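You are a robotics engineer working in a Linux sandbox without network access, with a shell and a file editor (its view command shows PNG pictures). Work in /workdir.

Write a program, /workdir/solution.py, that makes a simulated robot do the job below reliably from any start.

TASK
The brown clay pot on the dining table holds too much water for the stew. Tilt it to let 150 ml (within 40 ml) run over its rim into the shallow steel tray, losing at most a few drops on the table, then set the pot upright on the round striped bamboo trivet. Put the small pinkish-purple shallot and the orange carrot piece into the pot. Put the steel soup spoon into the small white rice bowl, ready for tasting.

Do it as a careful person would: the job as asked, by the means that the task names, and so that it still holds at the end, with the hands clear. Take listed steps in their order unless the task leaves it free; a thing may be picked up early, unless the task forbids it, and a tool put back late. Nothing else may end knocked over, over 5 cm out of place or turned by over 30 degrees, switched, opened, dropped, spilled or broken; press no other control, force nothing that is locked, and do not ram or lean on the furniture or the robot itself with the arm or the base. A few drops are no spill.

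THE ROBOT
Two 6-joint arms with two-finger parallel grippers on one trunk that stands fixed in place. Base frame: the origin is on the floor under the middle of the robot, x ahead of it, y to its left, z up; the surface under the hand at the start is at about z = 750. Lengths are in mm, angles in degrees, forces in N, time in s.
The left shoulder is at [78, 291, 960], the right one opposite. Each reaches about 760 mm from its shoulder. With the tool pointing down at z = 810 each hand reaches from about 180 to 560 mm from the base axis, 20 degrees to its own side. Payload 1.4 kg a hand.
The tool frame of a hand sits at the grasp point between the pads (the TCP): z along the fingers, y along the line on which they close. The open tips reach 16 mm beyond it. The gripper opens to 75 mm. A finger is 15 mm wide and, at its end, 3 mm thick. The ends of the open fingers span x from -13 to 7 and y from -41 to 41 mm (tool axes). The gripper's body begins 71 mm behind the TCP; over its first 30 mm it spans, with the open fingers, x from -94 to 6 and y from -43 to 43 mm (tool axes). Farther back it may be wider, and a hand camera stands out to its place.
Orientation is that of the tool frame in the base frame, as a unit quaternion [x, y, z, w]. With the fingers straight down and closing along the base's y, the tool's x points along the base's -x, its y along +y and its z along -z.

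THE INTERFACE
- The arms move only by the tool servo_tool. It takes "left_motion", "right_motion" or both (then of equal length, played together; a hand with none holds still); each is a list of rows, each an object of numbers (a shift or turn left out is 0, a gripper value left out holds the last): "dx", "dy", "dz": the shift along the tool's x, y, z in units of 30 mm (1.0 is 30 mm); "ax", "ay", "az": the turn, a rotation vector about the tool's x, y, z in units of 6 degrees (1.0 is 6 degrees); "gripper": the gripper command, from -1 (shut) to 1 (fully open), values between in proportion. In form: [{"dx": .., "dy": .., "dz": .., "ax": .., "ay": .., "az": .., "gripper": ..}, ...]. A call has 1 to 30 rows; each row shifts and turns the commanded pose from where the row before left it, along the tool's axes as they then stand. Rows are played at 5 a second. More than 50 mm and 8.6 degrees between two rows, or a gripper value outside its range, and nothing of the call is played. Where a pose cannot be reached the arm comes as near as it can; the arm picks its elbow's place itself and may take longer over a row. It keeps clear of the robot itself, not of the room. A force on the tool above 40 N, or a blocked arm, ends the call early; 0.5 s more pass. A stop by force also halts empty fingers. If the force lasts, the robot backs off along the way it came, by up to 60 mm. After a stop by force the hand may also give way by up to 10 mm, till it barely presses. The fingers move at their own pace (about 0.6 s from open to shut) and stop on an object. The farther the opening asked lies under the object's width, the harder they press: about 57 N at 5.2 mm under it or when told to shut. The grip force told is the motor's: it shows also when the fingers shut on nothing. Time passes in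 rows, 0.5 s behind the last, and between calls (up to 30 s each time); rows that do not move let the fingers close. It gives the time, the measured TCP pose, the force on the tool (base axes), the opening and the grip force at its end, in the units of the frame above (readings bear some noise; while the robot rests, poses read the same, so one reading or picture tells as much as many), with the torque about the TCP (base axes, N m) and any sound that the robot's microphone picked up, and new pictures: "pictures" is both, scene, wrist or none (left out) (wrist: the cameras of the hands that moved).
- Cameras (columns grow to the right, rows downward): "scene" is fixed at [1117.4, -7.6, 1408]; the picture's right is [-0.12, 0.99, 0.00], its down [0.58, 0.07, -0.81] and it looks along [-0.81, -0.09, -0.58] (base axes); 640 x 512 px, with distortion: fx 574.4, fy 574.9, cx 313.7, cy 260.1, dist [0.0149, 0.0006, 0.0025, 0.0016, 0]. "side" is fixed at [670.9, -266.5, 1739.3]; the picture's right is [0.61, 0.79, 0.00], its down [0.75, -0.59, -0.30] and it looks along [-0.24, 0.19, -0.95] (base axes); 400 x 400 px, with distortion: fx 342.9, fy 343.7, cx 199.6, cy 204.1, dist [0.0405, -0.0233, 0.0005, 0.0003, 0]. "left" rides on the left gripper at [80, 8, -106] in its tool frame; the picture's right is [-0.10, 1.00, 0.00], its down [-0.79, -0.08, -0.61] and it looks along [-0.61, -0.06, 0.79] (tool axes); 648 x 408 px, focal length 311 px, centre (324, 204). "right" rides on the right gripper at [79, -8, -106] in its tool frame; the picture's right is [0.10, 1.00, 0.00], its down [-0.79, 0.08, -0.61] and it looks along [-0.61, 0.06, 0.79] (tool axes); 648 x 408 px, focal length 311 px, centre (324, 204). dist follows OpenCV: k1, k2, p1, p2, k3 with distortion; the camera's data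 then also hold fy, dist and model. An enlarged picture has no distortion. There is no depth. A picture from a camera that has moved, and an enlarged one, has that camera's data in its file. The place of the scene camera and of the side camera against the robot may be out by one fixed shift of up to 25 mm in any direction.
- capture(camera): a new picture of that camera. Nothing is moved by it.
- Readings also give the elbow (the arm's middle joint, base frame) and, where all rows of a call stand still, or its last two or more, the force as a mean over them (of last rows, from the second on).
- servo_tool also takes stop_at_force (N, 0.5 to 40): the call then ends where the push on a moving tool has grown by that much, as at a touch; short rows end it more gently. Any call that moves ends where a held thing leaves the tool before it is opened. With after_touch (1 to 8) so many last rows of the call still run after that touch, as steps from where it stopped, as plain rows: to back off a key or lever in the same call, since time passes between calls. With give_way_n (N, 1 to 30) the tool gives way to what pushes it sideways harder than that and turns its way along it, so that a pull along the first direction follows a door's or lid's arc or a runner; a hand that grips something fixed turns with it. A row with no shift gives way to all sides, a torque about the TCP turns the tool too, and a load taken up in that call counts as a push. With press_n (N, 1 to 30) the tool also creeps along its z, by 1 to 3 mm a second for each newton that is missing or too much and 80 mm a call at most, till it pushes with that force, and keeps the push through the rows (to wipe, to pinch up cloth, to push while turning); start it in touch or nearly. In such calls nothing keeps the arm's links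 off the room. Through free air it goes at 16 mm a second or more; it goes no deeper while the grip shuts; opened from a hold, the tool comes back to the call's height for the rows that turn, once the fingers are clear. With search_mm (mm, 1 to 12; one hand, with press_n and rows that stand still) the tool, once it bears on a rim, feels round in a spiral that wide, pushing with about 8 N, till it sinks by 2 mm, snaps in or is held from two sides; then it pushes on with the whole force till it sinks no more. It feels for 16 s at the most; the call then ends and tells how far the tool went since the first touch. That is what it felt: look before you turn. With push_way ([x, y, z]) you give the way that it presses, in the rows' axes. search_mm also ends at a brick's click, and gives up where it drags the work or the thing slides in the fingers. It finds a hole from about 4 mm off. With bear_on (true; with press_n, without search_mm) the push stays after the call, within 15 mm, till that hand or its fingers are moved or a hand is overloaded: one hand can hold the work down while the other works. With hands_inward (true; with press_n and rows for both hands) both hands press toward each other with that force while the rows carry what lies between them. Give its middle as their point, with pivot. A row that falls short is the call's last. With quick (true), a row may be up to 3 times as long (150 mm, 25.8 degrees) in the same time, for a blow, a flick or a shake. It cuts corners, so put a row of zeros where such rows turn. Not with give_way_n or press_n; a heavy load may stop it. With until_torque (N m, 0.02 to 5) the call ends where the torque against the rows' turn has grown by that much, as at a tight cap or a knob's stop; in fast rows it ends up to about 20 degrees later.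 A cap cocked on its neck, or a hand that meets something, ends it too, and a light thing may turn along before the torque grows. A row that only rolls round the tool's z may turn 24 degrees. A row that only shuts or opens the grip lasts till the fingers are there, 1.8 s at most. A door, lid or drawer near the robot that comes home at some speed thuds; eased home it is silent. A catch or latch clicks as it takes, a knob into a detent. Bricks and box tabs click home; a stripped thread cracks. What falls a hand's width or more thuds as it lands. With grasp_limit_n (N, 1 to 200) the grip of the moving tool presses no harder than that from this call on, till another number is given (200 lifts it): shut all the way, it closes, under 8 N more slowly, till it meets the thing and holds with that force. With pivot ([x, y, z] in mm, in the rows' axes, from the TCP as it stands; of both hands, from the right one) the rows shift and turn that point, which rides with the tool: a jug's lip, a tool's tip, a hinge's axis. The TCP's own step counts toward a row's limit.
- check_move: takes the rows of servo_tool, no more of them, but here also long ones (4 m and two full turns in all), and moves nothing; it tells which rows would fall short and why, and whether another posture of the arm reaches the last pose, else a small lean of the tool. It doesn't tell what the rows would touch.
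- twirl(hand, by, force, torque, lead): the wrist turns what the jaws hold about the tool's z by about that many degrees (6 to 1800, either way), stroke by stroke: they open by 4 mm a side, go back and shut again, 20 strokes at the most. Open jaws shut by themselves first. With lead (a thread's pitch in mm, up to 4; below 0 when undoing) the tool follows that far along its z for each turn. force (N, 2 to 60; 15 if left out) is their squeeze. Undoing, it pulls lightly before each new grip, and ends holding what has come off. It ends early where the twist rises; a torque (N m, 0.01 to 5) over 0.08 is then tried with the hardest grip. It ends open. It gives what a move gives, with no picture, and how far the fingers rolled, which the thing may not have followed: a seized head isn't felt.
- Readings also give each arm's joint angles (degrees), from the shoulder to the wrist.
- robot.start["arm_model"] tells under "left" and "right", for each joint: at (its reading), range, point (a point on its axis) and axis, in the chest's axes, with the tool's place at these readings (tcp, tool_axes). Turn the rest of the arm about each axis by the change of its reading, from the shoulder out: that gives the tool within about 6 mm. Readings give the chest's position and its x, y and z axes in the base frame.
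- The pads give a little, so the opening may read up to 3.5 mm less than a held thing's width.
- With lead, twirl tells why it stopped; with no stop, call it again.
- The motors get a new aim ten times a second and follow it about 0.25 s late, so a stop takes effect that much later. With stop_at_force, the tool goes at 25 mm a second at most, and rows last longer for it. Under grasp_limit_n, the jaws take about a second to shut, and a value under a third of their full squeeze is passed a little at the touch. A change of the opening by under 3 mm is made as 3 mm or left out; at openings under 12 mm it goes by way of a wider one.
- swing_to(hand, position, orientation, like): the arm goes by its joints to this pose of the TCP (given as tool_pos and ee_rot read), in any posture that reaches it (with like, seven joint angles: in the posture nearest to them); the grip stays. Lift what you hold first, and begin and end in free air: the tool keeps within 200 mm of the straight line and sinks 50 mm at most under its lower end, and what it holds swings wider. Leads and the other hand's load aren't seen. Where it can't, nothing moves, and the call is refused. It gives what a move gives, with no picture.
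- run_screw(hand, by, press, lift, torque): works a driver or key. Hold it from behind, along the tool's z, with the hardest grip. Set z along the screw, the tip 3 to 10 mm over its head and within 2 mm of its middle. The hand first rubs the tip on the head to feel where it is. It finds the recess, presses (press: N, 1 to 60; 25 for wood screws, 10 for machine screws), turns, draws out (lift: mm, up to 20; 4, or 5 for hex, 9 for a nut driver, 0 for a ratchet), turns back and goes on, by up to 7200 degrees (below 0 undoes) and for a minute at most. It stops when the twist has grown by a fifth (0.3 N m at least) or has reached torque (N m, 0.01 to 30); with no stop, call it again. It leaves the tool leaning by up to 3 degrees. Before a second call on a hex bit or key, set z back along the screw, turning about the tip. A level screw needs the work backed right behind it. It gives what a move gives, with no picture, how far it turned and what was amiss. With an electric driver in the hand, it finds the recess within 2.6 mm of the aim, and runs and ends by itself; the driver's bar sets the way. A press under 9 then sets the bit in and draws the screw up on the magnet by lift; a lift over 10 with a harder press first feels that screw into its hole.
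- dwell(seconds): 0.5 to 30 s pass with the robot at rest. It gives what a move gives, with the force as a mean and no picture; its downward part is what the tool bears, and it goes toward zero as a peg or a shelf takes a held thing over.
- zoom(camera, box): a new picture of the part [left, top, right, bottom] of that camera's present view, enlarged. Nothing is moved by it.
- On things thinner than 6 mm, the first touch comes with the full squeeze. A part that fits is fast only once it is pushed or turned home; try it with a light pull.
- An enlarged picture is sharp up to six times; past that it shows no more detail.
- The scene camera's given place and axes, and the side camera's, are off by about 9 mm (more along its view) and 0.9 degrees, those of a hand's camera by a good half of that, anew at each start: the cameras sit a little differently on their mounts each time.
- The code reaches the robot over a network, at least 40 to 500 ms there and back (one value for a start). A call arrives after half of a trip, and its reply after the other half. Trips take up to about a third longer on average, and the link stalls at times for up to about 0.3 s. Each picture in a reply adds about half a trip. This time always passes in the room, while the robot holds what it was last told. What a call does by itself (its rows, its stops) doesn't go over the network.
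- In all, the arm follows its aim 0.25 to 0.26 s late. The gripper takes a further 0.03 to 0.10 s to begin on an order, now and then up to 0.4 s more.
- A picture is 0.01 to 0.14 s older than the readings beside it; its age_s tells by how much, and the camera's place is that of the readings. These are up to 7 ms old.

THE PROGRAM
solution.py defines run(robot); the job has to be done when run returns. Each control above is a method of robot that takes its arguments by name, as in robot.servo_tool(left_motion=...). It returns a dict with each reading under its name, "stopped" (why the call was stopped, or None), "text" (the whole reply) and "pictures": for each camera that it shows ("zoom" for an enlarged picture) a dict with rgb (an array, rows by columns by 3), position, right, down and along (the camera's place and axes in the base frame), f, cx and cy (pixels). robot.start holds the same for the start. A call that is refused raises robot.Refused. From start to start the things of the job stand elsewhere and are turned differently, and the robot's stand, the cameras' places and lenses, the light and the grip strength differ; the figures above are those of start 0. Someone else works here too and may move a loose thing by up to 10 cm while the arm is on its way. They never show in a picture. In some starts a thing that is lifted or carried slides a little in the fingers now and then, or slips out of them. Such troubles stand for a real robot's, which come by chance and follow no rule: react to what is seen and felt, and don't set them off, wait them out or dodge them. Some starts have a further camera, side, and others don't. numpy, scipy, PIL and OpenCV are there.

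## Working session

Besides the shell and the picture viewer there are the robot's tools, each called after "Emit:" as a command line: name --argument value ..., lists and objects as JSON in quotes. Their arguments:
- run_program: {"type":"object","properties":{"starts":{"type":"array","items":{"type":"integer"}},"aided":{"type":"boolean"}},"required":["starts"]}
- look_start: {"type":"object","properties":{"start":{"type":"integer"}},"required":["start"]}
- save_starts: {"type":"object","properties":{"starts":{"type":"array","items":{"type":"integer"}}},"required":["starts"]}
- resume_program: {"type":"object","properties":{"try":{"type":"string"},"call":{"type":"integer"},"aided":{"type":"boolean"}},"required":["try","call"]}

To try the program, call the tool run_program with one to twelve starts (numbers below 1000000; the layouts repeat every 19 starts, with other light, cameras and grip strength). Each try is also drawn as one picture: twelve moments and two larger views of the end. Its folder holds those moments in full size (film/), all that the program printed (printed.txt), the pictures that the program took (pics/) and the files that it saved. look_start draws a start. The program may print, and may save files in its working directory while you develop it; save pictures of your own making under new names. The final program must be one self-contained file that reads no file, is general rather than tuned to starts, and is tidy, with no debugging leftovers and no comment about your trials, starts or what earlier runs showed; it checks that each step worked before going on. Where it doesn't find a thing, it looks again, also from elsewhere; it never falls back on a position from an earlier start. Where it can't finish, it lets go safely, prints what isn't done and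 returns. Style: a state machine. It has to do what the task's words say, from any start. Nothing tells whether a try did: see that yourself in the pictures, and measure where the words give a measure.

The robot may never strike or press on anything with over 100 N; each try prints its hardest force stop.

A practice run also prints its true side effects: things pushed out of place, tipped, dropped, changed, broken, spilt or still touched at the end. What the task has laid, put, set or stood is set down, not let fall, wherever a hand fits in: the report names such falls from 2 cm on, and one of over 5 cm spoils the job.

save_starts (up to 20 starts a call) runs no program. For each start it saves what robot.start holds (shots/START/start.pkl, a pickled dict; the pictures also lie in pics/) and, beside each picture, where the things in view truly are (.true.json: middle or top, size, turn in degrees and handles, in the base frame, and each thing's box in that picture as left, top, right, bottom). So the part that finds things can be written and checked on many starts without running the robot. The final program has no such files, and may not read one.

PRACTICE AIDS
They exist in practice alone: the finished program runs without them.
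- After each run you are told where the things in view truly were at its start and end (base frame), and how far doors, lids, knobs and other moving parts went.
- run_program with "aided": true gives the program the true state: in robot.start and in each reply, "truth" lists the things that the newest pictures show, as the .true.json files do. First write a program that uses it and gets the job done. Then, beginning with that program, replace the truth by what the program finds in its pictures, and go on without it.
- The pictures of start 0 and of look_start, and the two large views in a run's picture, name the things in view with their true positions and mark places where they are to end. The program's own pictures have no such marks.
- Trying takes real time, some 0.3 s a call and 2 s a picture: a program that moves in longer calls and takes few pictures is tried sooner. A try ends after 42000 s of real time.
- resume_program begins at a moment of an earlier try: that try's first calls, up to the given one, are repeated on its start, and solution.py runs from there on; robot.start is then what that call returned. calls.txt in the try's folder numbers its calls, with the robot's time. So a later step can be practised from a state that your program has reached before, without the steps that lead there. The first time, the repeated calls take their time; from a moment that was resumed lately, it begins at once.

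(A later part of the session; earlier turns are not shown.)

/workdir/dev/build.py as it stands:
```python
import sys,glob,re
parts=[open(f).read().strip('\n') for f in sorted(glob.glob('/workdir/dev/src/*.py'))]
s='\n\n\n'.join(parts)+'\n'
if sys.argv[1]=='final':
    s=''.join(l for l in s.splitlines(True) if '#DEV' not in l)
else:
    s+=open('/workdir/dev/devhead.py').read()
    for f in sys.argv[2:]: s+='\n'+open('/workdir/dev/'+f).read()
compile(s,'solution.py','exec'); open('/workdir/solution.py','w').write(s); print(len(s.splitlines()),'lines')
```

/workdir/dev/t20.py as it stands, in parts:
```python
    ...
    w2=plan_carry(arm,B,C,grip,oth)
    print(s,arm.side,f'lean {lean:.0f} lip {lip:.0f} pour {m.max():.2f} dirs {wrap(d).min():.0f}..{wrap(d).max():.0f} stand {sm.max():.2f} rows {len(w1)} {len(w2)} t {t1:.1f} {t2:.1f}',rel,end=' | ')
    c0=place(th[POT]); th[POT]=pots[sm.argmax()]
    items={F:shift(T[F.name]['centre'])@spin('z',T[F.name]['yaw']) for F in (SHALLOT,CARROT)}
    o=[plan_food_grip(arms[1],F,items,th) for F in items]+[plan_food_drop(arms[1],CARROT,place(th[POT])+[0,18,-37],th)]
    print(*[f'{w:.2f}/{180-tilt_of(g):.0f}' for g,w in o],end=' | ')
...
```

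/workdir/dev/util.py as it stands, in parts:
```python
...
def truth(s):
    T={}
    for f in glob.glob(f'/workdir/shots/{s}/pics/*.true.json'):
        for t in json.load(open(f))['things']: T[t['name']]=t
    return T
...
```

```bash
cd /workdir/dev; cat src/20_kinematics.py src/33_hand.py src/35_things.py src/37_food.py
```

```text
# ----------------------------------------------------------------------------
# The arms' build.
# ----------------------------------------------------------------------------

SIGN = {"left": -1, "right": 1}
UPPER_ARM, FOREARM, FOREARM_BEND, WRIST_LINK = 264.0, 252.25, 13.76, 74.0
WRIST_TO_TCP = np.array([44.0, 0.0, 166.3])
JOINT_LOW = np.array([-100.0, -20.0, 24.0, -80.0, 12.0, -116.0])
JOINT_HIGH = np.array([120.0, 100.0, 150.0, 82.0, 168.0, 116.0])
STIFFNESS = np.array([80.0, 80.0, 80.0, 10.0, 10.0, 10.0]) * 1000    # N mm a radian


def shoulder(side):
    return np.array([60.0, -300.0 * SIGN[side], 960.0])


def chain(side, joints):
    """The frames of the six joints and of the tool. Joints may be stacked."""
    q, s = np.moveaxis(np.asarray(joints, float), -1, 0), SIGN[side]
    links = [shift(shoulder(side)) @ spin("z", s * q[0]),
             shift([20, 0, 0]) @ spin("y", q[1]),
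             shift([0, 0, UPPER_ARM]) @ spin("y", q[2] - FOREARM_BEND),
             shift([0, 0, FOREARM]) @ spin("y", q[3] + FOREARM_BEND),
             shift([0, 0, WRIST_LINK]) @ spin("x", s * (q[4] - 90)),
             spin("z", s * q[5]),
             shift(WRIST_TO_TCP)]
    return list(itertools.accumulate(links, np.matmul))


def tool_at(side, joints):
    return chain(side, joints)[-1]


def joints_for(side, pose):
    """The joint angles for a tool pose, or for each of several."""
    s, axes = SIGN[side], pose[..., :3, :3]
    wrist = place(pose) - axes @ WRIST_TO_TCP - shoulder(side)
    azimuth = heading(wrist)
    local = spin("z", -azimuth)[..., :3, :3] @ axes
    pitch = np.arctan2(local[..., 0, 2], local[..., 2, 2]) % (2 * np.pi)
    sway = -np.arcsin(local[..., 1, 2].clip(-1, 1))
    roll = np.arctan2(local[..., 1, 0], local[..., 1, 1])
    out = np.hypot(wrist[..., 0], wrist[..., 1]) - 20 - WRIST_LINK * np.sin(pitch)
    up = wrist[..., 2] - WRIST_LINK * np.cos(pitch)
    cosine = (out ** 2 + up ** 2 - UPPER_ARM ** 2 - FOREARM ** 2) / (2 * UPPER_ARM * FOREARM)
    bend = np.arccos(cosine.clip(-1, 1)) - np.maximum(cosine - 1, 0) * 5
    lift = np.arctan2(out, up) - np.arctan2(FOREARM * np.sin(bend), UPPER_ARM + FOREARM * np.cos(bend))
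    lift, elbow = np.degrees(lift), np.degrees(bend) + FOREARM_BEND
    return np.stack([s * azimuth, lift, elbow, np.degrees(pitch) - lift - elbow,
                     90 + s * np.degrees(sway), s * np.degrees(roll)], -1)


def leeway(side, pose):
    """How many degrees the most strained joint is from its limit."""
    joints = joints_for(side, pose)
    return np.minimum(joints - JOINT_LOW, JOINT_HIGH - joints).min(-1)


def sag(side, joints, weight, point):
    """The degrees by which each joint gives under a weight at a point of the tool frame."""
    frames, s = chain(side, joints), SIGN[side]
    centre = place(frames[-1] @ shift(point))
    torques = [sign * (frame[..., :3, k] * np.cross(UP, centre - place(frame))).sum(-1)
               for frame, k, sign in zip(frames, (2, 1, 1, 1, 0, 2), (s, 1, 1, 1, s, s))]
    return np.degrees(np.stack(torques, -1) * np.asarray(weight)[..., None] / STIFFNESS)


def pointing_down(yaw, lean=0.0, sway=0.0):
    """A tool attitude: the camera looks toward yaw, and the fingers lean that way."""
    return spin("z", yaw) @ spin("y", 180.0 - np.asarray(lean)) @ spin("x", sway)


# ----------------------------------------------------------------------------
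# The hand's own shape, in the tool frame. A finger's y counts from its pad.
# ----------------------------------------------------------------------------

FINGER_TIP = 16.0
FINGER_FRONT = np.array([[5.5, 2.9, 15.0], [5.5, 7.8, -12.6], [5.5, 24.2, -51.7]])
FINGER_BACK = np.array([[-7.0, 0.0, 14.5], [-47.6, 2.4, -30.3]])
FINGER_END = np.array([[4.5, 0.8, 15.7], [4.5, 2.2, 15.7]])
FINGER_HULL = np.array([[6, -0.5, 17], [6, 4, 17], [-8, -0.5, 16], [-8, 4, 16], [6, -0.5, -66], [6, 26, -50],
                        [6, 26, -66], [-49, 0, -29], [-75, 0, -66], [-75, 26, -66]])
PALM_HULL = np.array(list(itertools.product((-94, 8), (-52, 52), (-60, -80))))


def on_both_fingers(points, width):
    outer = np.asarray(points, float) + [0, width / 2, 0]
    return outer, outer * [1, -1, 1]


def finger_edge(profiles, step, _):
    inside, outside = slid(profiles, -0.5 / step), slid(profiles, 0.5 / step)
    body = slid(profiles, -1.2 / step)
    dark = ramp(chroma_of(body), 12, 6) * ramp(body[..., 0], 50, 35)
    return contrast(inside, outside) * dark * ramp(outside[..., 0] - inside[..., 0], -8, 0)


def finger_outline(width):
    points, normals, along = [], [], []
    for (a, b), outward, count in ((FINGER_FRONT[:2], (0, 1, 0), 10), (FINGER_FRONT[1:], (0, 1, 0), 14),
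                                   (FINGER_BACK, (0, -1, 0), 16), (FINGER_END, (0.6, 0, 0.8), 4)):
        way = np.tile(unit(b - a), (count, 1))
        points += on_both_fingers(a + np.linspace(0.1, 0.9, count)[:, None] * (b - a), width)
        normals += on_both_fingers(unit(outward - way * (way[0] @ outward)), 0)
        along += on_both_fingers(way, 0)
    return Outline(np.vstack(points), np.vstack(normals), finger_edge, np.vstack(along))


def mount_error(picture, hand, width):
    """How the camera sits off its given place, from where it sees the open fingers."""
    view = View(picture)
    view.frame = inverse(hand) @ view.frame
    fingers, support = finger_outline(width).fit([view], np.eye(4), [4, 4, 4, 0.4, 0.4, 0.4], 10)
    return inverse(fingers) if support > 0.6 else np.eye(4)


# ----------------------------------------------------------------------------
# What the things look like. The frame of each is at the middle of its top.
# ----------------------------------------------------------------------------

TABLE = 750.0
POT_RIM, POT_WALL, POT_HEIGHT = 73.2, 2.7, 60.0
BOWL_RIM, BOWL_HEIGHT = 72.0, 63.0
TRIVET_RIM, TRIVET_HEIGHT = 83.0, 8.0
TRAY_HALF, TRAY_CORNER, TRAY_HEIGHT = np.array([130.0, 90.0, 0.0]), 16.0, 18.0


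def clay(lab):
    return ramp(lab[..., 1], 5, 11) * ramp(hue_of(lab), 64, 54) * ramp(hue_of(lab), 5, 20)


def neutral(lab):
    return ramp(chroma_of(lab), 17, 10)


def white(lab):
    return neutral(lab) * ramp(lab[..., 0], 45, 62)


def steel(lab):
    return neutral(lab) * ramp(lab[..., 0], 25, 45)


def maroon(lab):
    return ramp(lab[..., 1], 5, 11) * ramp(hue_of(lab), 52, 40) * ramp(lab[..., 0], 62, 50)


def straw(lab):
    return ramp(lab[..., 2], 12, 22) * ramp(lab[..., 0], 45, 58) * ramp(hue_of(lab), 62, 72)


def widened(plan, size):
    return cv2.dilate(plan.astype(np.float32), np.ones((size, size), np.uint8))


def step_across(profiles, step, pixel):
    """The change of colour at each sample; samples lie step mm apart, and a pixel is that many mm long."""
    reach = np.maximum(0.55, 0.8 * pixel) / step
    return contrast(slid(profiles, -reach), slid(profiles, reach))


def pot_edge(profiles, step, _):
    """The rim is a narrow band of clay with an edge on both sides."""
    middle = step_across(np.dstack([profiles, 30 * saturation_of(profiles)]), step, 0.0)
    inner, outer = slid(middle, -POT_WALL / 2 / step), slid(middle, POT_WALL / 2 / step)
    band = 0.3 * (inner + outer) + 0.8 * np.sqrt(inner * outer) - 0.4 * middle
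    return ramp(profiles[..., 1], 2, 7) * ramp(hue_of(profiles), 68, 55) * band.clip(0)


def far_pot_edge(profiles, step, pixel):
    """Across the pot its deep red wall ends at the lighter rim, which may be too thin to show as a band."""
    band = pot_edge(profiles, step, pixel) * (0.2 + 0.8 * ramp(saturation_of(slid(profiles, -3.2 / step)), 0.25, 0.5))
    wall, edge, rim = (slid(profiles, (reach * pixel - POT_WALL / 2) / step) for reach in (-2.0, -0.8, 0.8))
    lighter = (rim[..., 0] - edge[..., 0]).clip(0)
    ending = np.nan_to_num(lighter / (lighter + 10)) * ramp(saturation_of(wall), 0.25, 0.45) * ramp(hue_of(wall), 64, 54)
    thin = ramp(pixel, 0.7, 1.1)
    return thin * ending + (1 - thin) * band


def bounded(tint, inset):
    """The edge of a patch of one tint, judged by the colours near it."""
    def evidence(profiles, step, pixel):
        reach = np.maximum(inset, 1.3 * pixel) / step
        inside, outside = tint(slid(profiles, -reach)), tint(slid(profiles, reach))
        return step_across(profiles, step, pixel) * inside * (1 - 0.5 * outside)
    return evidence


def circle(radius, evidence, far_evidence=None):
    angles = np.arange(0, 360, 3.0)
    return Outline(ring(angles, radius), ring(angles), evidence, far_evidence=far_evidence)


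def tray_outline():
    points, normals = [], []
    core = TRAY_HALF - [TRAY_CORNER, TRAY_CORNER, 0]
    corners = [core * [x, y, 0] for x, y in ((1, 1), (-1, 1), (-1, -1), (1, -1))]
    for k, corner in enumerate(corners):
        arc = 90.0 * k + np.array([15, 45, 75])
        side = np.linspace(corner, corners[(k + 1) % 4], 28 if k % 2 == 0 else 20)
        normals += [ring(arc), np.tile(ring(90.0 * k + 90), (len(side), 1))]
        points += [np.tile(corner, (3, 1)), side]
    normals = np.vstack(normals)
    return Outline(np.vstack(points) + TRAY_CORNER * normals, normals, bounded(steel, 1.0))


def spoon_outline():
    """The scoop lies at +x, and the handle slopes from it down to the table."""
    arc = np.linspace(-155, 155, 24)
    points = [ring(arc) * [23.7, 17.8, 0] + [44.3, 0, 0], [[-67.6, y, -5.5] for y in (-3, 0, 3)]]
    normals = [unit(ring(arc) / [23.7, 17.8, 1]), np.tile([-1.0, 0, 0], (3, 1))]
    for side in (-1, 1):
        points.append(np.linspace([-64, 5.3 * side, -5.5], [16, 5.3 * side, -1.0], 14))
        normals.append(np.tile([0, side, 0], (14, 1)))
    return Outline(np.vstack(points), np.vstack(normals), bounded(neutral, 1.2))


def patch(xs, ys):
    return np.array([[x, y, 0.0] for x in xs for y in ys])


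@dataclass(frozen=True, eq=False)
class Kind:
    name: str
    height: float           # of its top over the table
    radius: float           # of the circle that holds it
    outline: Outline
    tint: Callable          # how well each place of a plan view has its colour
    tinted: np.ndarray      # points that show that colour
    period: float = 0.0     # the turn after which it looks the same; 0 if round
    grain: float = 3.0      # mm a pixel in the plan view


AROUND = np.arange(0, 360, 15.0)
POT = Kind("pot", POT_HEIGHT, 112, circle(POT_RIM, pot_edge, far_pot_edge),
           lambda plan: widened(clay(plan), 3), ring(AROUND, POT_RIM))
BOWL = Kind("rice bowl", BOWL_HEIGHT, 73, circle(BOWL_RIM, bounded(white, 1.5)),
            white, ring(AROUND, 58))
TRIVET = Kind("trivet", TRIVET_HEIGHT - 2, 84, circle(TRIVET_RIM, bounded(maroon, 1.5)),
              lambda plan: widened(maroon(plan), 7) * widened(straw(plan), 9),
              np.vstack([ring(AROUND, 62), ring(AROUND[::3], 30)]))
TRAY = Kind("tray", TRAY_HEIGHT, 152, tray_outline(), steel,
            patch(np.linspace(-100, 100, 6), np.linspace(-60, 60, 4)), 180)
SPOON = Kind("spoon", 10.0, 70, spoon_outline(), lambda plan: widened(neutral(plan), 2),
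             np.vstack([patch(np.linspace(-58, 14, 9), [0]), patch((32, 44, 56), (-8, 0, 8))]),
             360, 2.0)


def edge_plans(plan, bins=12):
    """For each of some directions, how clearly an edge faces that way near each place."""
    seen = np.isfinite(plan[..., 0])
    lab = np.nan_to_num(plan) * np.float32([1, 1.5, 1.5])
    slope = (cv2.Scharr(lab, -1, 1, 0) + 1j * cv2.Scharr(lab, -1, 0, 1)) / 32
    doubled = (slope ** 2).sum(-1) * ndimage.binary_erosion(seen, np.ones((3, 3)))
    size = np.sqrt(np.abs(doubled))
    facing = [np.cos(np.angle(doubled) - 2 * np.pi * k / bins).clip(0) ** 3 for k in range(bins)]
    return [cv2.blur(widened(f * size / (size + 4), 3), (3, 3)) for f in facing], seen


def likely_poses(view, kind, middle, half, count=3):
    """Where a thing's outline and colour best match a plan view at the height of middle."""
    margin = int(kind.radius / kind.grain) + 2
    xs, ys = (middle[k] + kind.grain * np.arange(-int(half[k] / kind.grain) - margin,
                                                 int(half[k] / kind.grain) + margin + 1) for k in (0, 1))
    plan = view.colours(np.stack(np.broadcast_arrays(xs, ys[:, None], middle[2]), -1))
    edges, seen = edge_plans(plan)
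    edges = [np.where(seen, e, np.float32(0.15)) for e in edges]
    tint = np.where(seen, kind.tint(plan), 0.4).astype(np.float32)

    def mean_over(plans, points):
        cells = margin + np.rint(points[:, :2] / kind.grain).astype(int)
        rows, columns = len(ys) - 2 * margin, len(xs) - 2 * margin
        return sum(p[y:y + rows, x:x + columns] for p, (x, y) in zip(plans, cells)) / len(cells)

    yaws, scores = np.arange(0, kind.period or 1, 5.0), []
    for yaw in yaws:
        turned = spin("z", yaw)
        bins = np.rint(heading(carry(turned, kind.outline.normals[::2])) / 180 * len(edges)).astype(int)
        scores.append(mean_over([edges[b % len(edges)] for b in bins], carry(turned, kind.outline.points[::2]))
                      * mean_over(itertools.repeat(tint), carry(turned, kind.tinted)))
    best, which = np.max(scores, 0), np.argmax(scores, 0)
    peaks = np.argwhere(best == widened(best, 2 * int(15 / kind.grain) + 1))
    peaks = peaks[np.argsort(-best[tuple(peaks.T)])[:count]]
    return [(shift([xs[x + margin], ys[y + margin], middle[2]]) @ spin("z", yaws[which[y, x]]),
             best[y, x]) for y, x in peaks]


def best_match(view, kind, middle, half, spread, reach, count=3):
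    """The likeliest pose of a thing in a picture, and the support for it."""
    best = None, 0.0, 0.0
    for rough, score in likely_poses(view, kind, middle, half, count):
        if score > max(best[1] * best[2], 0.1):
            pose, support = kind.outline.fit([view], rough, spread, reach)
            best = max(best, (pose, support, score), key=lambda match: match[1] * match[2])
    return best
HANDLE_NEAR, HANDLE_FAR, HANDLE_HALF, HANDLE_DROP = 77.0, 107.0, 28.0, 10.0


def handle_turn(view, pot):
    """By how much the pot's frame must turn for x to point at a handle, and how clear that is."""
    turns = np.arange(0, 360, 3.0)

    def colours(xs, ys):
        points = np.einsum("tij,pj->tpi", spin("z", turns)[:, :3, :3], patch(xs, ys))
        return view.colours(carry(raised(pot, -HANDLE_DROP), points))

    out, across = np.linspace(HANDLE_NEAR + 10, HANDLE_FAR - 5, 4), np.linspace(-20, 20, 6)
    top = colours(out, across)
    tint = (ramp(top[..., 1], 3, 9) * ramp(hue_of(top), 60, 48)).mean(1)
    end = contrast(colours([HANDLE_FAR - 5], across), colours([HANDLE_FAR + 5], across)).mean(1)
    sides = [contrast(colours(out, [s * (HANDLE_HALF - 5)]), colours(out, [s * (HANDLE_HALF + 6)])).mean(1)
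             for s in (-1, 1)]
    score = (tint * np.cbrt(end * sides[0] * sides[1])).reshape(2, -1).mean(0)
    best = turns[np.argmax(score)]
    return best, score.max() - score[np.abs(wrap(turns[:len(score)] - best, 180)) > 35].max()


def orange(lab):
    return (chroma_of(lab) > 41) & (np.abs(hue_of(lab) - 64) < 20) & (lab[..., 0] > 28)


def pink(lab):
    return (lab[..., 1] > 14) & (np.abs(hue_of(lab) + 2) < 22)


@dataclass(frozen=True, eq=False)
class Food:
    name: str
    length: float
    width: float
    tint: Callable

    def sightings(self, view, floor):
        """Poses (x along its length) at which it seems to lie on a floor of that height."""
        mask = cv2.morphologyEx(self.tint(view.lab).astype(np.uint8), cv2.MORPH_OPEN, np.ones((3, 3)))
        count, labels, stats, _ = cv2.connectedComponentsWithStats(mask)
        found = []
        for label in np.nonzero(stats[1:, cv2.CC_STAT_AREA] > 25)[0] + 1:
            spots = cv2.findNonZero((labels == label).astype(np.uint8))
            filled = cv2.fillConvexPoly(np.zeros_like(mask), cv2.convexHull(spots), 1)
            rays = view.ray(cv2.findNonZero(filled)[:, 0])
            weight = (rays @ view.frame[:3, 2]) ** 3
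            ray = unit(weight @ rays)
            distance = (floor + self.width / 2 - view.frame[2, 3]) / min(ray[2], -0.2)
            spread, axes = np.linalg.eigh(np.cov(rays.T, aweights=weight))
            width, length = 3.7 * distance * np.sqrt(spread[1:])
            axis = axes[:, 2] - ray * axes[2, 2] / min(ray[2], -0.2)
            solid = len(spots) / len(rays)
            if solid > 0.7 and 0.55 < width / self.width < 1.35 and 0.55 < length / self.length < 1.4:
                misfit = abs(width / self.width - 1) + abs(length / self.length - 1) + 1 - solid
                found.append((shift(place(view.frame) + distance * ray) @ spin("z", heading(axis)), misfit))
        return [pose for pose, _ in sorted(found, key=lambda item: item[1])]


SHALLOT = Food("shallot", 30.0, 27.5, pink)
CARROT = Food("carrot piece", 47.0, 25.0, orange)
```

```bash
cd /workdir/dev; sed -n 308,345p src/60_job.py; sed -i 's/plan_food_drop(arms\[1\],CARROT,place(th\[POT\])+\[0,18,-37\],th)/plan_food_drop(arms[1],CARROT,items,th)/' t20.py; sed -i 's/dirs {wrap(d).min():.0f}..{wrap(d).max():.0f}/dir {wrap(YAWS[m.argmax()]):.0f} rel {wrap(YAWS[m.argmax()]-yaw_of(th[TRAY]),180):.0f}/' t20.py; time python3 t20.py
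```

```text
    def watch_pot(self):
        """Measures how the pot sits in the fingers and in the room; returns the ml that each camera sees."""
        arm, marks = self.arm, {}
        view = arm.view()
        pot, support = POT.outline.fit([view], arm.hand @ self.hold, [6, 6, 6, 4, 4, 4], 14)
        note('hold', place(inverse(arm.hand) @ pot), turn_of(inverse(arm.hand @ self.hold) @ pot), support, arm.width)  #DEV
        if support > 0.25:
            self.hold = inverse(arm.hand) @ pot
        found = self.pot_from_room(arm.hand @ self.hold, [5, 5, 4, 2, 2, 2], 14)
        if found:
            name, zoom, seen = found
            arm.align(arm.hand @ self.hold, seen[:3, 2], seen[2, 3], vague=8.0)
            marks[name] = water_seen(zoom, seen, seen[2, :3])
        view.frame, pot = arm.hand @ arm.eye, arm.hand @ self.hold
        marks["hand"] = water_seen(view, pot, pot[2, :3])
        note('watch', carry(pot, [0, 0, -30]), tilt_of(pot), {k: v and round(v) for k, v in marks.items()}, TRUTH.get('clay pot', {}).get('centre'))  #DEV
        return marks

    def lift_pot(self):
        """Takes up the weight, leaning a little against the way the pot will droop, and levels it."""
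        start, grip = self.arm.hand @ self.hold, place(inverse(self.hold))
        self.arm.unsettle(6.0)
        goal = raised(upright(start), 20) @ shift(grip) @ turn(-2.5 * np.cross(UP, ring(self.lip))) @ shift(-grip)
        self.move_pot(blend(start, goal, np.r_[np.zeros(3), eased(8)]), np.r_[eased(7), np.ones(4)], touching=True)
        self.watch_pot()
        pot = self.arm.hand @ self.hold
        self.move_pot(blend(pot, raised(upright(pot), TABLE + CARRY_HEIGHT + POT_HEIGHT + 6 - pot[2, 3]), eased(6)))
        return self.next_step()

    def carry_pot(self, goal):
        self.move_pot(plan_carry(self.arm, self.arm.hand @ self.hold, goal, inverse(self.hold), self.things))
        self.marks = self.watch_pot()

    def carry_over(self, kind, goal_at):
        """Carries the pot to a goal over a thing that is seen to be there; returns the goal, or None."""
        self.glance(kind)
        start, looked_twice = upright(self.arm.hand @ self.hold), False
0 right lean 20 lip 270 pour 0.06 dir -150 rel -86 stand 0.12 rows 50 26 t 0.1 0.0  | -0.58/30 -0.48/30 -0.05/15 | left 8 0.08 -0.26 
1 right lean 35 lip 450 pour 0.08 dir 110 rel 86 stand -0.23 rows 17 29 t 0.1 0.0  | -0.26/15 -0.17/0 -0.22/15 | left 8 0.10 -0.10 
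2 right lean 35 lip 420 pour 0.07 dir 150 rel 87 stand -0.38 rows 17 27 t 0.1 0.0  | -0.73/22 -0.49/30 -0.06/15 | left 0 0.04 0.00 
3 right lean 20 lip 270 pour 0.08 dir -70 rel 89 stand -112.91 rows 18 18 t 0.1 0.0 RELAY [529.  37. 810.] left 0.12 | -0.73/22 -0.50/30 -0.08/15 | left 0 -0.07 0.01 
4 right lean 20 lip 450 pour 0.08 dir 110 rel -86 stand 0.12 rows 17 28 t 0.1 0.0  | -0.28/8 -0.15/0 -0.16/15 | left 8 0.09 -0.07 
5 right lean 20 lip 270 pour -0.02 dir 160 rel 74 stand 0.12 rows 16 28 t 0.1 0.0  | -0.23/8 -0.13/0 -0.35/8 | left 0 -0.31 -0.39 
6 right lean 25 lip 450 pour 0.06 dir -150 rel -86 stand 0.12 rows 21 50 t 0.1 0.0  | -0.22/8 -0.13/0 -0.07/15 | left 0 0.03 0.01 
7 right lean 35 lip 450 pour -0.54 dir 60 rel -30 stand 0.11 rows 17 28 t 0.1 0.0  | -0.58/30 -0.49/30 -0.05/15 | right 15 0.10 -165.12 [490.   0. 760.] left -0.49 t 0.2
8 right lean 20 lip 450 pour -0.02 dir -150 rel -72 stand 0.11 rows 16 50 t 0.1 0.0  | -0.23/8 -0.13/0 -0.17/15 | left 15 0.09 -0.51 
9 right lean 30 lip 270 pour 0.06 dir -110 rel -89 stand 0.10 rows 26 30 t 0.1 0.0  | -0.31/8 -0.17/15 -0.21/15 | left 0 0.05 0.01 
10 right lean 20 lip 450 pour 0.07 dir 100 rel -90 stand 0.10 rows 16 25 t 0.1 0.0  | -0.31/8 -0.16/15 -0.12/15 | left 0 0.05 0.01 
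11 right lean 30 lip 450 pour 0.08 dir -110 rel -89 stand 0.11 rows 27 28 t 0.1 0.0  | -0.57/30 -0.47/30 -0.05/15 | left 8 0.08 -0.27 
12 right lean 25 lip 270 pour 0.01 dir -60 rel 76 stand 0.10 rows 16 24 t 0.1 0.0  | -0.28/8 -0.15/0 -0.07/15 | left 8 0.09 -0.08 
13 right lean 25 lip 450 pour -0.04 dir 150 rel 70 stand 0.12 rows 15 27 t 0.1 0.0  | -0.29/8 -0.15/0 -0.10/15 | left 8 0.10 -0.08 
14 right lean 20 lip 270 pour 0.06 dir 100 rel 88 stand 0.10 rows 18 27 t 0.1 0.0  | -0.22/8 -0.13/0 -0.46/8 | left 0 0.04 -0.00 
15 right lean 20 lip 465 pour 0.08 dir -120 rel 89 stand -0.03 rows 29 50 t 0.1 0.0  | -0.23/8 -0.13/0 -0.17/15 | left 8 -0.12 -0.04 
16 right lean 35 lip 270 pour 0.01 dir 150 rel 74 stand 0.09 rows 18 27 t 0.1 0.0  | -0.73/22 -0.49/30 -0.06/15 | left 0 0.03 0.01 
17 right lean 20 lip 450 pour 0.03 dir -60 rel 78 stand 0.11 rows 14 23 t 0.1 0.0  | -0.43/8 -0.15/15 -0.07/15 | left 0 0.03 0.01 
18 right lean 20 lip 270 pour 0.07 dir -130 rel 88 stand 0.12 rows 30 30 t 0.1 0.0  | -0.40/8 -0.18/15 -0.08/15 | left 0 0.02 0.01 
real	0m4.078s
user	0m6.632s
sys	0m0.104s
```

```bash
cd /workdir/dev; cat > watch.py <<'E'
WATCH=('clay pot','bamboo trivet','steel tray','rice bowl','soup spoon','shallot','carrot piece')
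E
python3 build.py dev watch.py; python3 -c "
from util import *
print(list(truth(0).keys()))"
```

```text
1970 lines
['clay pot', 'steel tray', 'bamboo trivet', 'shallot', 'carrot piece', 'soup spoon', 'rice bowl', 'yellow mango']
```

Emit:
run_program --starts '[381,382,383,385,387,388,392,395]' --aided true

```text
start 381: the program ran to its end; ended at 165 s after 145 calls; force stops 0; side effects: none; picture: runs/010_start381/film.png
truly, at the start (base frame, mm): clay pot middle [505.0, 77.0, 780.0], turned -2.0 degrees; steel tray middle [562.0, -172.0, 759.0], turned 24.0 degrees; bamboo trivet middle [302.0, 298.0, 754.0], turned 112.0 degrees; shallot middle [516.0, 320.0, 778.0], turned 79.0 degrees; carrot piece middle [520.0, 279.0, 775.0], turned 90.0 degrees; soup spoon middle [302.0, 60.0, 754.0], turned -37.0 degrees; rice bowl middle [520.0, 290.0, 782.0], turned 90.0 degrees; yellow mango middle [320.0, 500.0, 778.0], turned 160.0 degrees; dinner plate middle [480.0, 570.0, 760.0], turned 90.0 degrees
truly, at the end (base frame, mm): clay pot middle [306.0, 290.0, 788.0], turned -49.0 degrees; steel tray middle [562.0, -172.0, 759.0], turned 24.0 degrees; bamboo trivet middle [302.0, 298.0, 754.0], turned 112.0 degrees; shallot middle [329.0, 292.0, 777.0], turned 38.0 degrees; carrot piece middle [286.0, 293.0, 775.0], turned 169.0 degrees; soup spoon middle [529.0, 315.0, 796.0], turned -109.0 degrees; rice bowl middle [518.0, 290.0, 782.0], turned 89.0 degrees; yellow mango middle [320.0, 500.0, 778.0], turned 160.0 degrees; dinner plate middle [480.0, 570.0, 760.0], turned 90.0 degrees; yellow mango middle [310.0, 780.0, 778.0], turned 100.0 degrees; knotted fruit bag middle [443.0, 770.0, 790.0], turned 89.0 degrees
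About 138 ml have been poured.
The job is done.

start 382: the program ran to its end; ended at 220 s after 137 calls; force stops 0; side effects: table bowl was pushed out of place; picture: runs/010_start382/film.png
truly, at the start (base frame, mm): clay pot middle [520.0, 40.0, 780.0], turned 90.0 degrees; steel tray middle [463.0, -247.0, 759.0], turned 63.0 degrees; bamboo trivet middle [373.0, 265.0, 754.0], turned 161.0 degrees; shallot middle [566.0, 270.0, 778.0], turned 79.0 degrees; carrot piece middle [570.0, 229.0, 775.0], turned 90.0 degrees; soup spoon middle [375.0, 78.0, 754.0], turned 134.0 degrees; rice bowl middle [570.0, 240.0, 782.0], turned 90.0 degrees; yellow mango middle [370.0, 450.0, 778.0], turned 160.0 degrees; dinner plate middle [530.0, 520.0, 760.0], turned 90.0 degrees
truly, at the end (base frame, mm): clay pot middle [378.0, 255.0, 788.0], turned 70.0 degrees; steel tray middle [463.0, -247.0, 759.0], turned 63.0 degrees; bamboo trivet middle [373.0, 265.0, 754.0], turned 161.0 degrees; shallot middle [405.0, 248.0, 777.0], turned -119.0 degrees; carrot piece middle [358.0, 265.0, 775.0], turned 160.0 degrees; soup spoon middle [551.0, 176.0, 795.0], turned 119.0 degrees; rice bowl middle [535.0, 198.0, 782.0], turned 71.0 degrees; yellow mango middle [370.0, 450.0, 778.0], turned 160.0 degrees; yellow mango middle [360.0, 730.0, 778.0], turned 100.0 degrees; dinner plate middle [530.0, 520.0, 760.0], turned 90.0 degrees; knotted fruit bag middle [493.0, 720.0, 790.0], turned 89.0 degrees
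truly, parts that move: rice cooker lid turns from 0 (shut) to 92 (open) degrees: -0 at the start, -0 to -0 on the way, -0 at the end
Trouble: the right hand did not get where it was sent.
About 129 ml have been poured.
The job is done.

start 383: the program ran to its end; ended at 449 s after 352 calls; force stops 0; side effects: table bowl was pushed out of place; picture: runs/010_start383/film.png
truly, at the start (base frame, mm): clay pot middle [529.0, 37.0, 780.0], turned 92.0 degrees; steel tray middle [473.0, -237.0, 759.0], turned 21.0 degrees; bamboo trivet middle [332.0, 292.0, 754.0], turned -86.0 degrees; shallot middle [566.0, 270.0, 778.0], turned 79.0 degrees; carrot piece middle [570.0, 229.0, 775.0], turned 90.0 degrees; soup spoon middle [394.0, 11.0, 754.0], turned 106.0 degrees; rice bowl middle [570.0, 240.0, 782.0], turned 90.0 degrees; yellow mango middle [370.0, 450.0, 778.0], turned 160.0 degrees; dinner plate middle [530.0, 520.0, 760.0], turned 90.0 degrees
truly, at the end (base frame, mm): clay pot middle [331.0, 280.0, 788.0], turned -175.0 degrees; steel tray middle [473.0, -237.0, 759.0], turned 20.0 degrees; bamboo trivet middle [332.0, 292.0, 754.0], turned -86.0 degrees; shallot middle [347.0, 275.0, 776.0], turned 17.0 degrees; carrot piece middle [309.0, 295.0, 775.0], turned 148.0 degrees; soup spoon middle [548.0, 147.0, 794.0], turned 109.0 degrees; rice bowl middle [540.0, 171.0, 782.0], turned 100.0 degrees; yellow mango middle [370.0, 450.0, 778.0], turned 160.0 degrees; dinner plate middle [530.0, 520.0, 760.0], turned 90.0 degrees
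truly, parts that move: rice cooker lid turns from 0 (shut) to 92 (open) degrees: -0 at the start, -0 to -0 on the way, -0 at the end
About 143 ml have been poured.
Trouble: the fingers have missed the shallot.
Trouble: the rice bowl is not to be seen.
Trouble: the rice bowl is not to be seen.
Trouble: the fingers have missed the shallot.
Trouble: the fingers have missed the shallot.
Trouble: the shallot is not to be seen.
The job is done.

start 385: the program ran to its end; ended at 194 s after 135 calls; force stops 0; side effects: none; picture: runs/010_start385/film.png
truly, at the start (base frame, mm): clay pot middle [444.0, -9.0, 780.0], turned -158.0 degrees; steel tray middle [422.0, -286.0, 759.0], turned 86.0 degrees; bamboo trivet middle [267.0, 223.0, 754.0], turned -9.0 degrees; shallot middle [466.0, 220.0, 778.0], turned 79.0 degrees; carrot piece middle [470.0, 179.0, 775.0], turned 90.0 degrees; soup spoon middle [232.0, -125.0, 754.0], turned -39.0 degrees; rice bowl middle [470.0, 190.0, 782.0], turned 90.0 degrees; yellow mango middle [270.0, 400.0, 778.0], turned 160.0 degrees; dinner plate middle [430.0, 470.0, 760.0], turned 90.0 degrees
truly, at the end (base frame, mm): clay pot middle [273.0, 226.0, 788.0], turned -143.0 degrees; steel tray middle [421.0, -285.0, 759.0], turned 86.0 degrees; bamboo trivet middle [267.0, 223.0, 754.0], turned -9.0 degrees; shallot middle [291.0, 231.0, 777.0], turned 104.0 degrees; carrot piece middle [251.0, 229.0, 775.0], turned 173.0 degrees; soup spoon middle [465.0, 168.0, 794.0], turned 83.0 degrees; rice bowl middle [470.0, 191.0, 782.0], turned 90.0 degrees; yellow mango middle [270.0, 400.0, 778.0], turned 160.0 degrees; dinner plate middle [430.0, 470.0, 760.0], turned 90.0 degrees
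About 139 ml have been poured.
The job is done.

start 387: the program ran to its end; ended at 259 s after 146 calls; force stops 0; side effects: none; picture: runs/010_start387/film.png
truly, at the start (base frame, mm): clay pot middle [550.0, -11.0, 780.0], turned -15.0 degrees; steel tray middle [591.0, -260.0, 759.0], turned -90.0 degrees; bamboo trivet middle [393.0, 204.0, 754.0], turned 175.0 degrees; shallot middle [566.0, 220.0, 778.0], turned 79.0 degrees; carrot piece middle [570.0, 179.0, 775.0], turned 90.0 degrees; soup spoon middle [385.0, -187.0, 754.0], turned -145.0 degrees; rice bowl middle [570.0, 190.0, 782.0], turned 90.0 degrees; yellow mango middle [370.0, 400.0, 778.0], turned 160.0 degrees
truly, at the end (base frame, mm): clay pot middle [389.0, 206.0, 788.0], turned 66.0 degrees; steel tray middle [591.0, -260.0, 759.0], turned -90.0 degrees; bamboo trivet middle [393.0, 204.0, 754.0], turned 175.0 degrees; shallot middle [404.0, 212.0, 777.0], turned 125.0 degrees; carrot piece middle [365.0, 203.0, 775.0], turned -170.0 degrees; soup spoon middle [595.0, 213.0, 796.0], turned -139.0 degrees; rice bowl middle [572.0, 194.0, 782.0], turned 94.0 degrees; yellow mango middle [370.0, 400.0, 778.0], turned 160.0 degrees; yellow mango middle [360.0, 680.0, 778.0], turned 100.0 degrees; knotted fruit bag middle [493.0, 670.0, 790.0], turned 89.0 degrees; dinner plate middle [530.0, 470.0, 760.0], turned 90.0 degrees
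truly, parts that move: rice cooker lid turns from 0 (shut) to 92 (open) degrees: -0 at the start, -0 to -0 on the way, -0 at the end
About 149 ml have been poured.
Trouble: the left arm was stopped: stopped in row 6 (left hand): the held thing left the tool; the commanded pose is now the measured one.
Trouble: the spoon has slipped out of the fingers.
Trouble: the left hand did not get where it was sent.
The job is done.

start 388: the program ran to its end; ended at 202 s after 150 calls; force stops 0; side effects: none; picture: runs/010_start388/film.png
truly, at the start (base frame, mm): clay pot middle [375.0, 22.0, 780.0], turned -176.0 degrees; steel tray middle [424.0, -281.0, 759.0], turned -78.0 degrees; bamboo trivet middle [282.0, 208.0, 754.0], turned -83.0 degrees; shallot middle [466.0, 220.0, 778.0], turned 79.0 degrees; carrot piece middle [470.0, 179.0, 775.0], turned 90.0 degrees; soup spoon middle [251.0, -197.0, 754.0], turned 91.0 degrees; rice bowl middle [470.0, 190.0, 782.0], turned 90.0 degrees; yellow mango middle [270.0, 400.0, 778.0], turned 160.0 degrees; dinner plate middle [430.0, 470.0, 760.0], turned 90.0 degrees
truly, at the end (base frame, mm): clay pot middle [286.0, 212.0, 788.0], turned -90.0 degrees; steel tray middle [424.0, -281.0, 759.0], turned -78.0 degrees; bamboo trivet middle [282.0, 208.0, 754.0], turned -83.0 degrees; shallot middle [302.0, 217.0, 777.0], turned 101.0 degrees; carrot piece middle [262.0, 212.0, 775.0], turned 170.0 degrees; soup spoon middle [473.0, 166.0, 794.0], turned 99.0 degrees; rice bowl middle [470.0, 188.0, 782.0], turned 90.0 degrees; yellow mango middle [270.0, 400.0, 778.0], turned 160.0 degrees; yellow mango middle [260.0, 680.0, 778.0], turned 100.0 degrees; knotted fruit bag middle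 [393.0, 670.0, 790.0], turned 89.0 degrees; dinner plate middle [430.0, 470.0, 760.0], turned 90.0 degrees
About 143 ml have been poured.
Trouble: the left hand did not get where it was sent.
The job is done.

start 392: the program ran to its end; ended at 164 s after 125 calls; force stops 0; side effects: none; picture: runs/010_start392/film.png
truly, at the start (base frame, mm): clay pot middle [470.0, 40.0, 780.0], turned 90.0 degrees; steel tray middle [552.0, -275.0, 759.0], turned 44.0 degrees; bamboo trivet middle [330.0, 240.0, 754.0], turned 90.0 degrees; shallot middle [516.0, 270.0, 778.0], turned 79.0 degrees; carrot piece middle [520.0, 229.0, 775.0], turned 90.0 degrees; soup spoon middle [305.0, 59.0, 754.0], turned -23.0 degrees; rice bowl middle [520.0, 240.0, 782.0], turned 90.0 degrees; yellow mango middle [320.0, 450.0, 778.0], turned 160.0 degrees; dinner plate middle [480.0, 520.0, 760.0], turned 90.0 degrees
truly, at the end (base frame, mm): clay pot middle [333.0, 240.0, 788.0], turned 112.0 degrees; steel tray middle [552.0, -275.0, 759.0], turned 44.0 degrees; bamboo trivet middle [330.0, 240.0, 754.0], turned 90.0 degrees; shallot middle [358.0, 241.0, 777.0], turned 22.0 degrees; carrot piece middle [312.0, 242.0, 775.0], turned 170.0 degrees; soup spoon middle [523.0, 216.0, 795.0], turned 99.0 degrees; rice bowl middle [519.0, 240.0, 782.0], turned 88.0 degrees; yellow mango middle [320.0, 450.0, 778.0], turned 160.0 degrees; yellow mango middle [310.0, 730.0, 778.0], turned 100.0 degrees; dinner plate middle [480.0, 520.0, 760.0], turned 90.0 degrees; knotted fruit bag middle [443.0, 720.0, 790.0], turned 89.0 degrees
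About 142 ml have been poured.
The job is done.

start 395: the program ran to its end; ended at 179 s after 154 calls; force stops 0; side effects: none; picture: runs/010_start395/film.png
truly, at the start (base frame, mm): clay pot middle [531.0, -24.0, 780.0], turned -98.0 degrees; steel tray middle [454.0, -347.0, 759.0], turned -29.0 degrees; bamboo trivet middle [237.0, 135.0, 754.0], turned -170.0 degrees; shallot middle [466.0, 220.0, 778.0], turned 79.0 degrees; carrot piece middle [470.0, 179.0, 775.0], turned 90.0 degrees; soup spoon middle [249.0, -55.0, 754.0], turned -32.0 degrees; rice bowl middle [470.0, 190.0, 782.0], turned 90.0 degrees; yellow mango middle [270.0, 400.0, 778.0], turned 160.0 degrees; dinner plate middle [430.0, 470.0, 760.0], turned 90.0 degrees
truly, at the end (base frame, mm): clay pot middle [241.0, 135.0, 788.0], turned -72.0 degrees; steel tray middle [454.0, -347.0, 759.0], turned -29.0 degrees; bamboo trivet middle [237.0, 135.0, 754.0], turned -170.0 degrees; shallot middle [259.0, 149.0, 776.0], turned 34.0 degrees; carrot piece middle [220.0, 132.0, 775.0], turned 39.0 degrees; soup spoon middle [464.0, 169.0, 794.0], turned 79.0 degrees; rice bowl middle [470.0, 191.0, 782.0], turned 90.0 degrees; yellow mango middle [270.0, 400.0, 778.0], turned 160.0 degrees; yellow mango middle [260.0, 680.0, 778.0], turned 100.0 degrees; knotted fruit bag middle [393.0, 670.0, 790.0], turned 89.0 degrees; dinner plate middle [430.0, 470.0, 760.0], turned 90.0 degrees
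Trouble: the right hand did not get where it was sent.
About 129 ml have been poured.
Trouble: the left hand did not get where it was sent.
The job is done.
```

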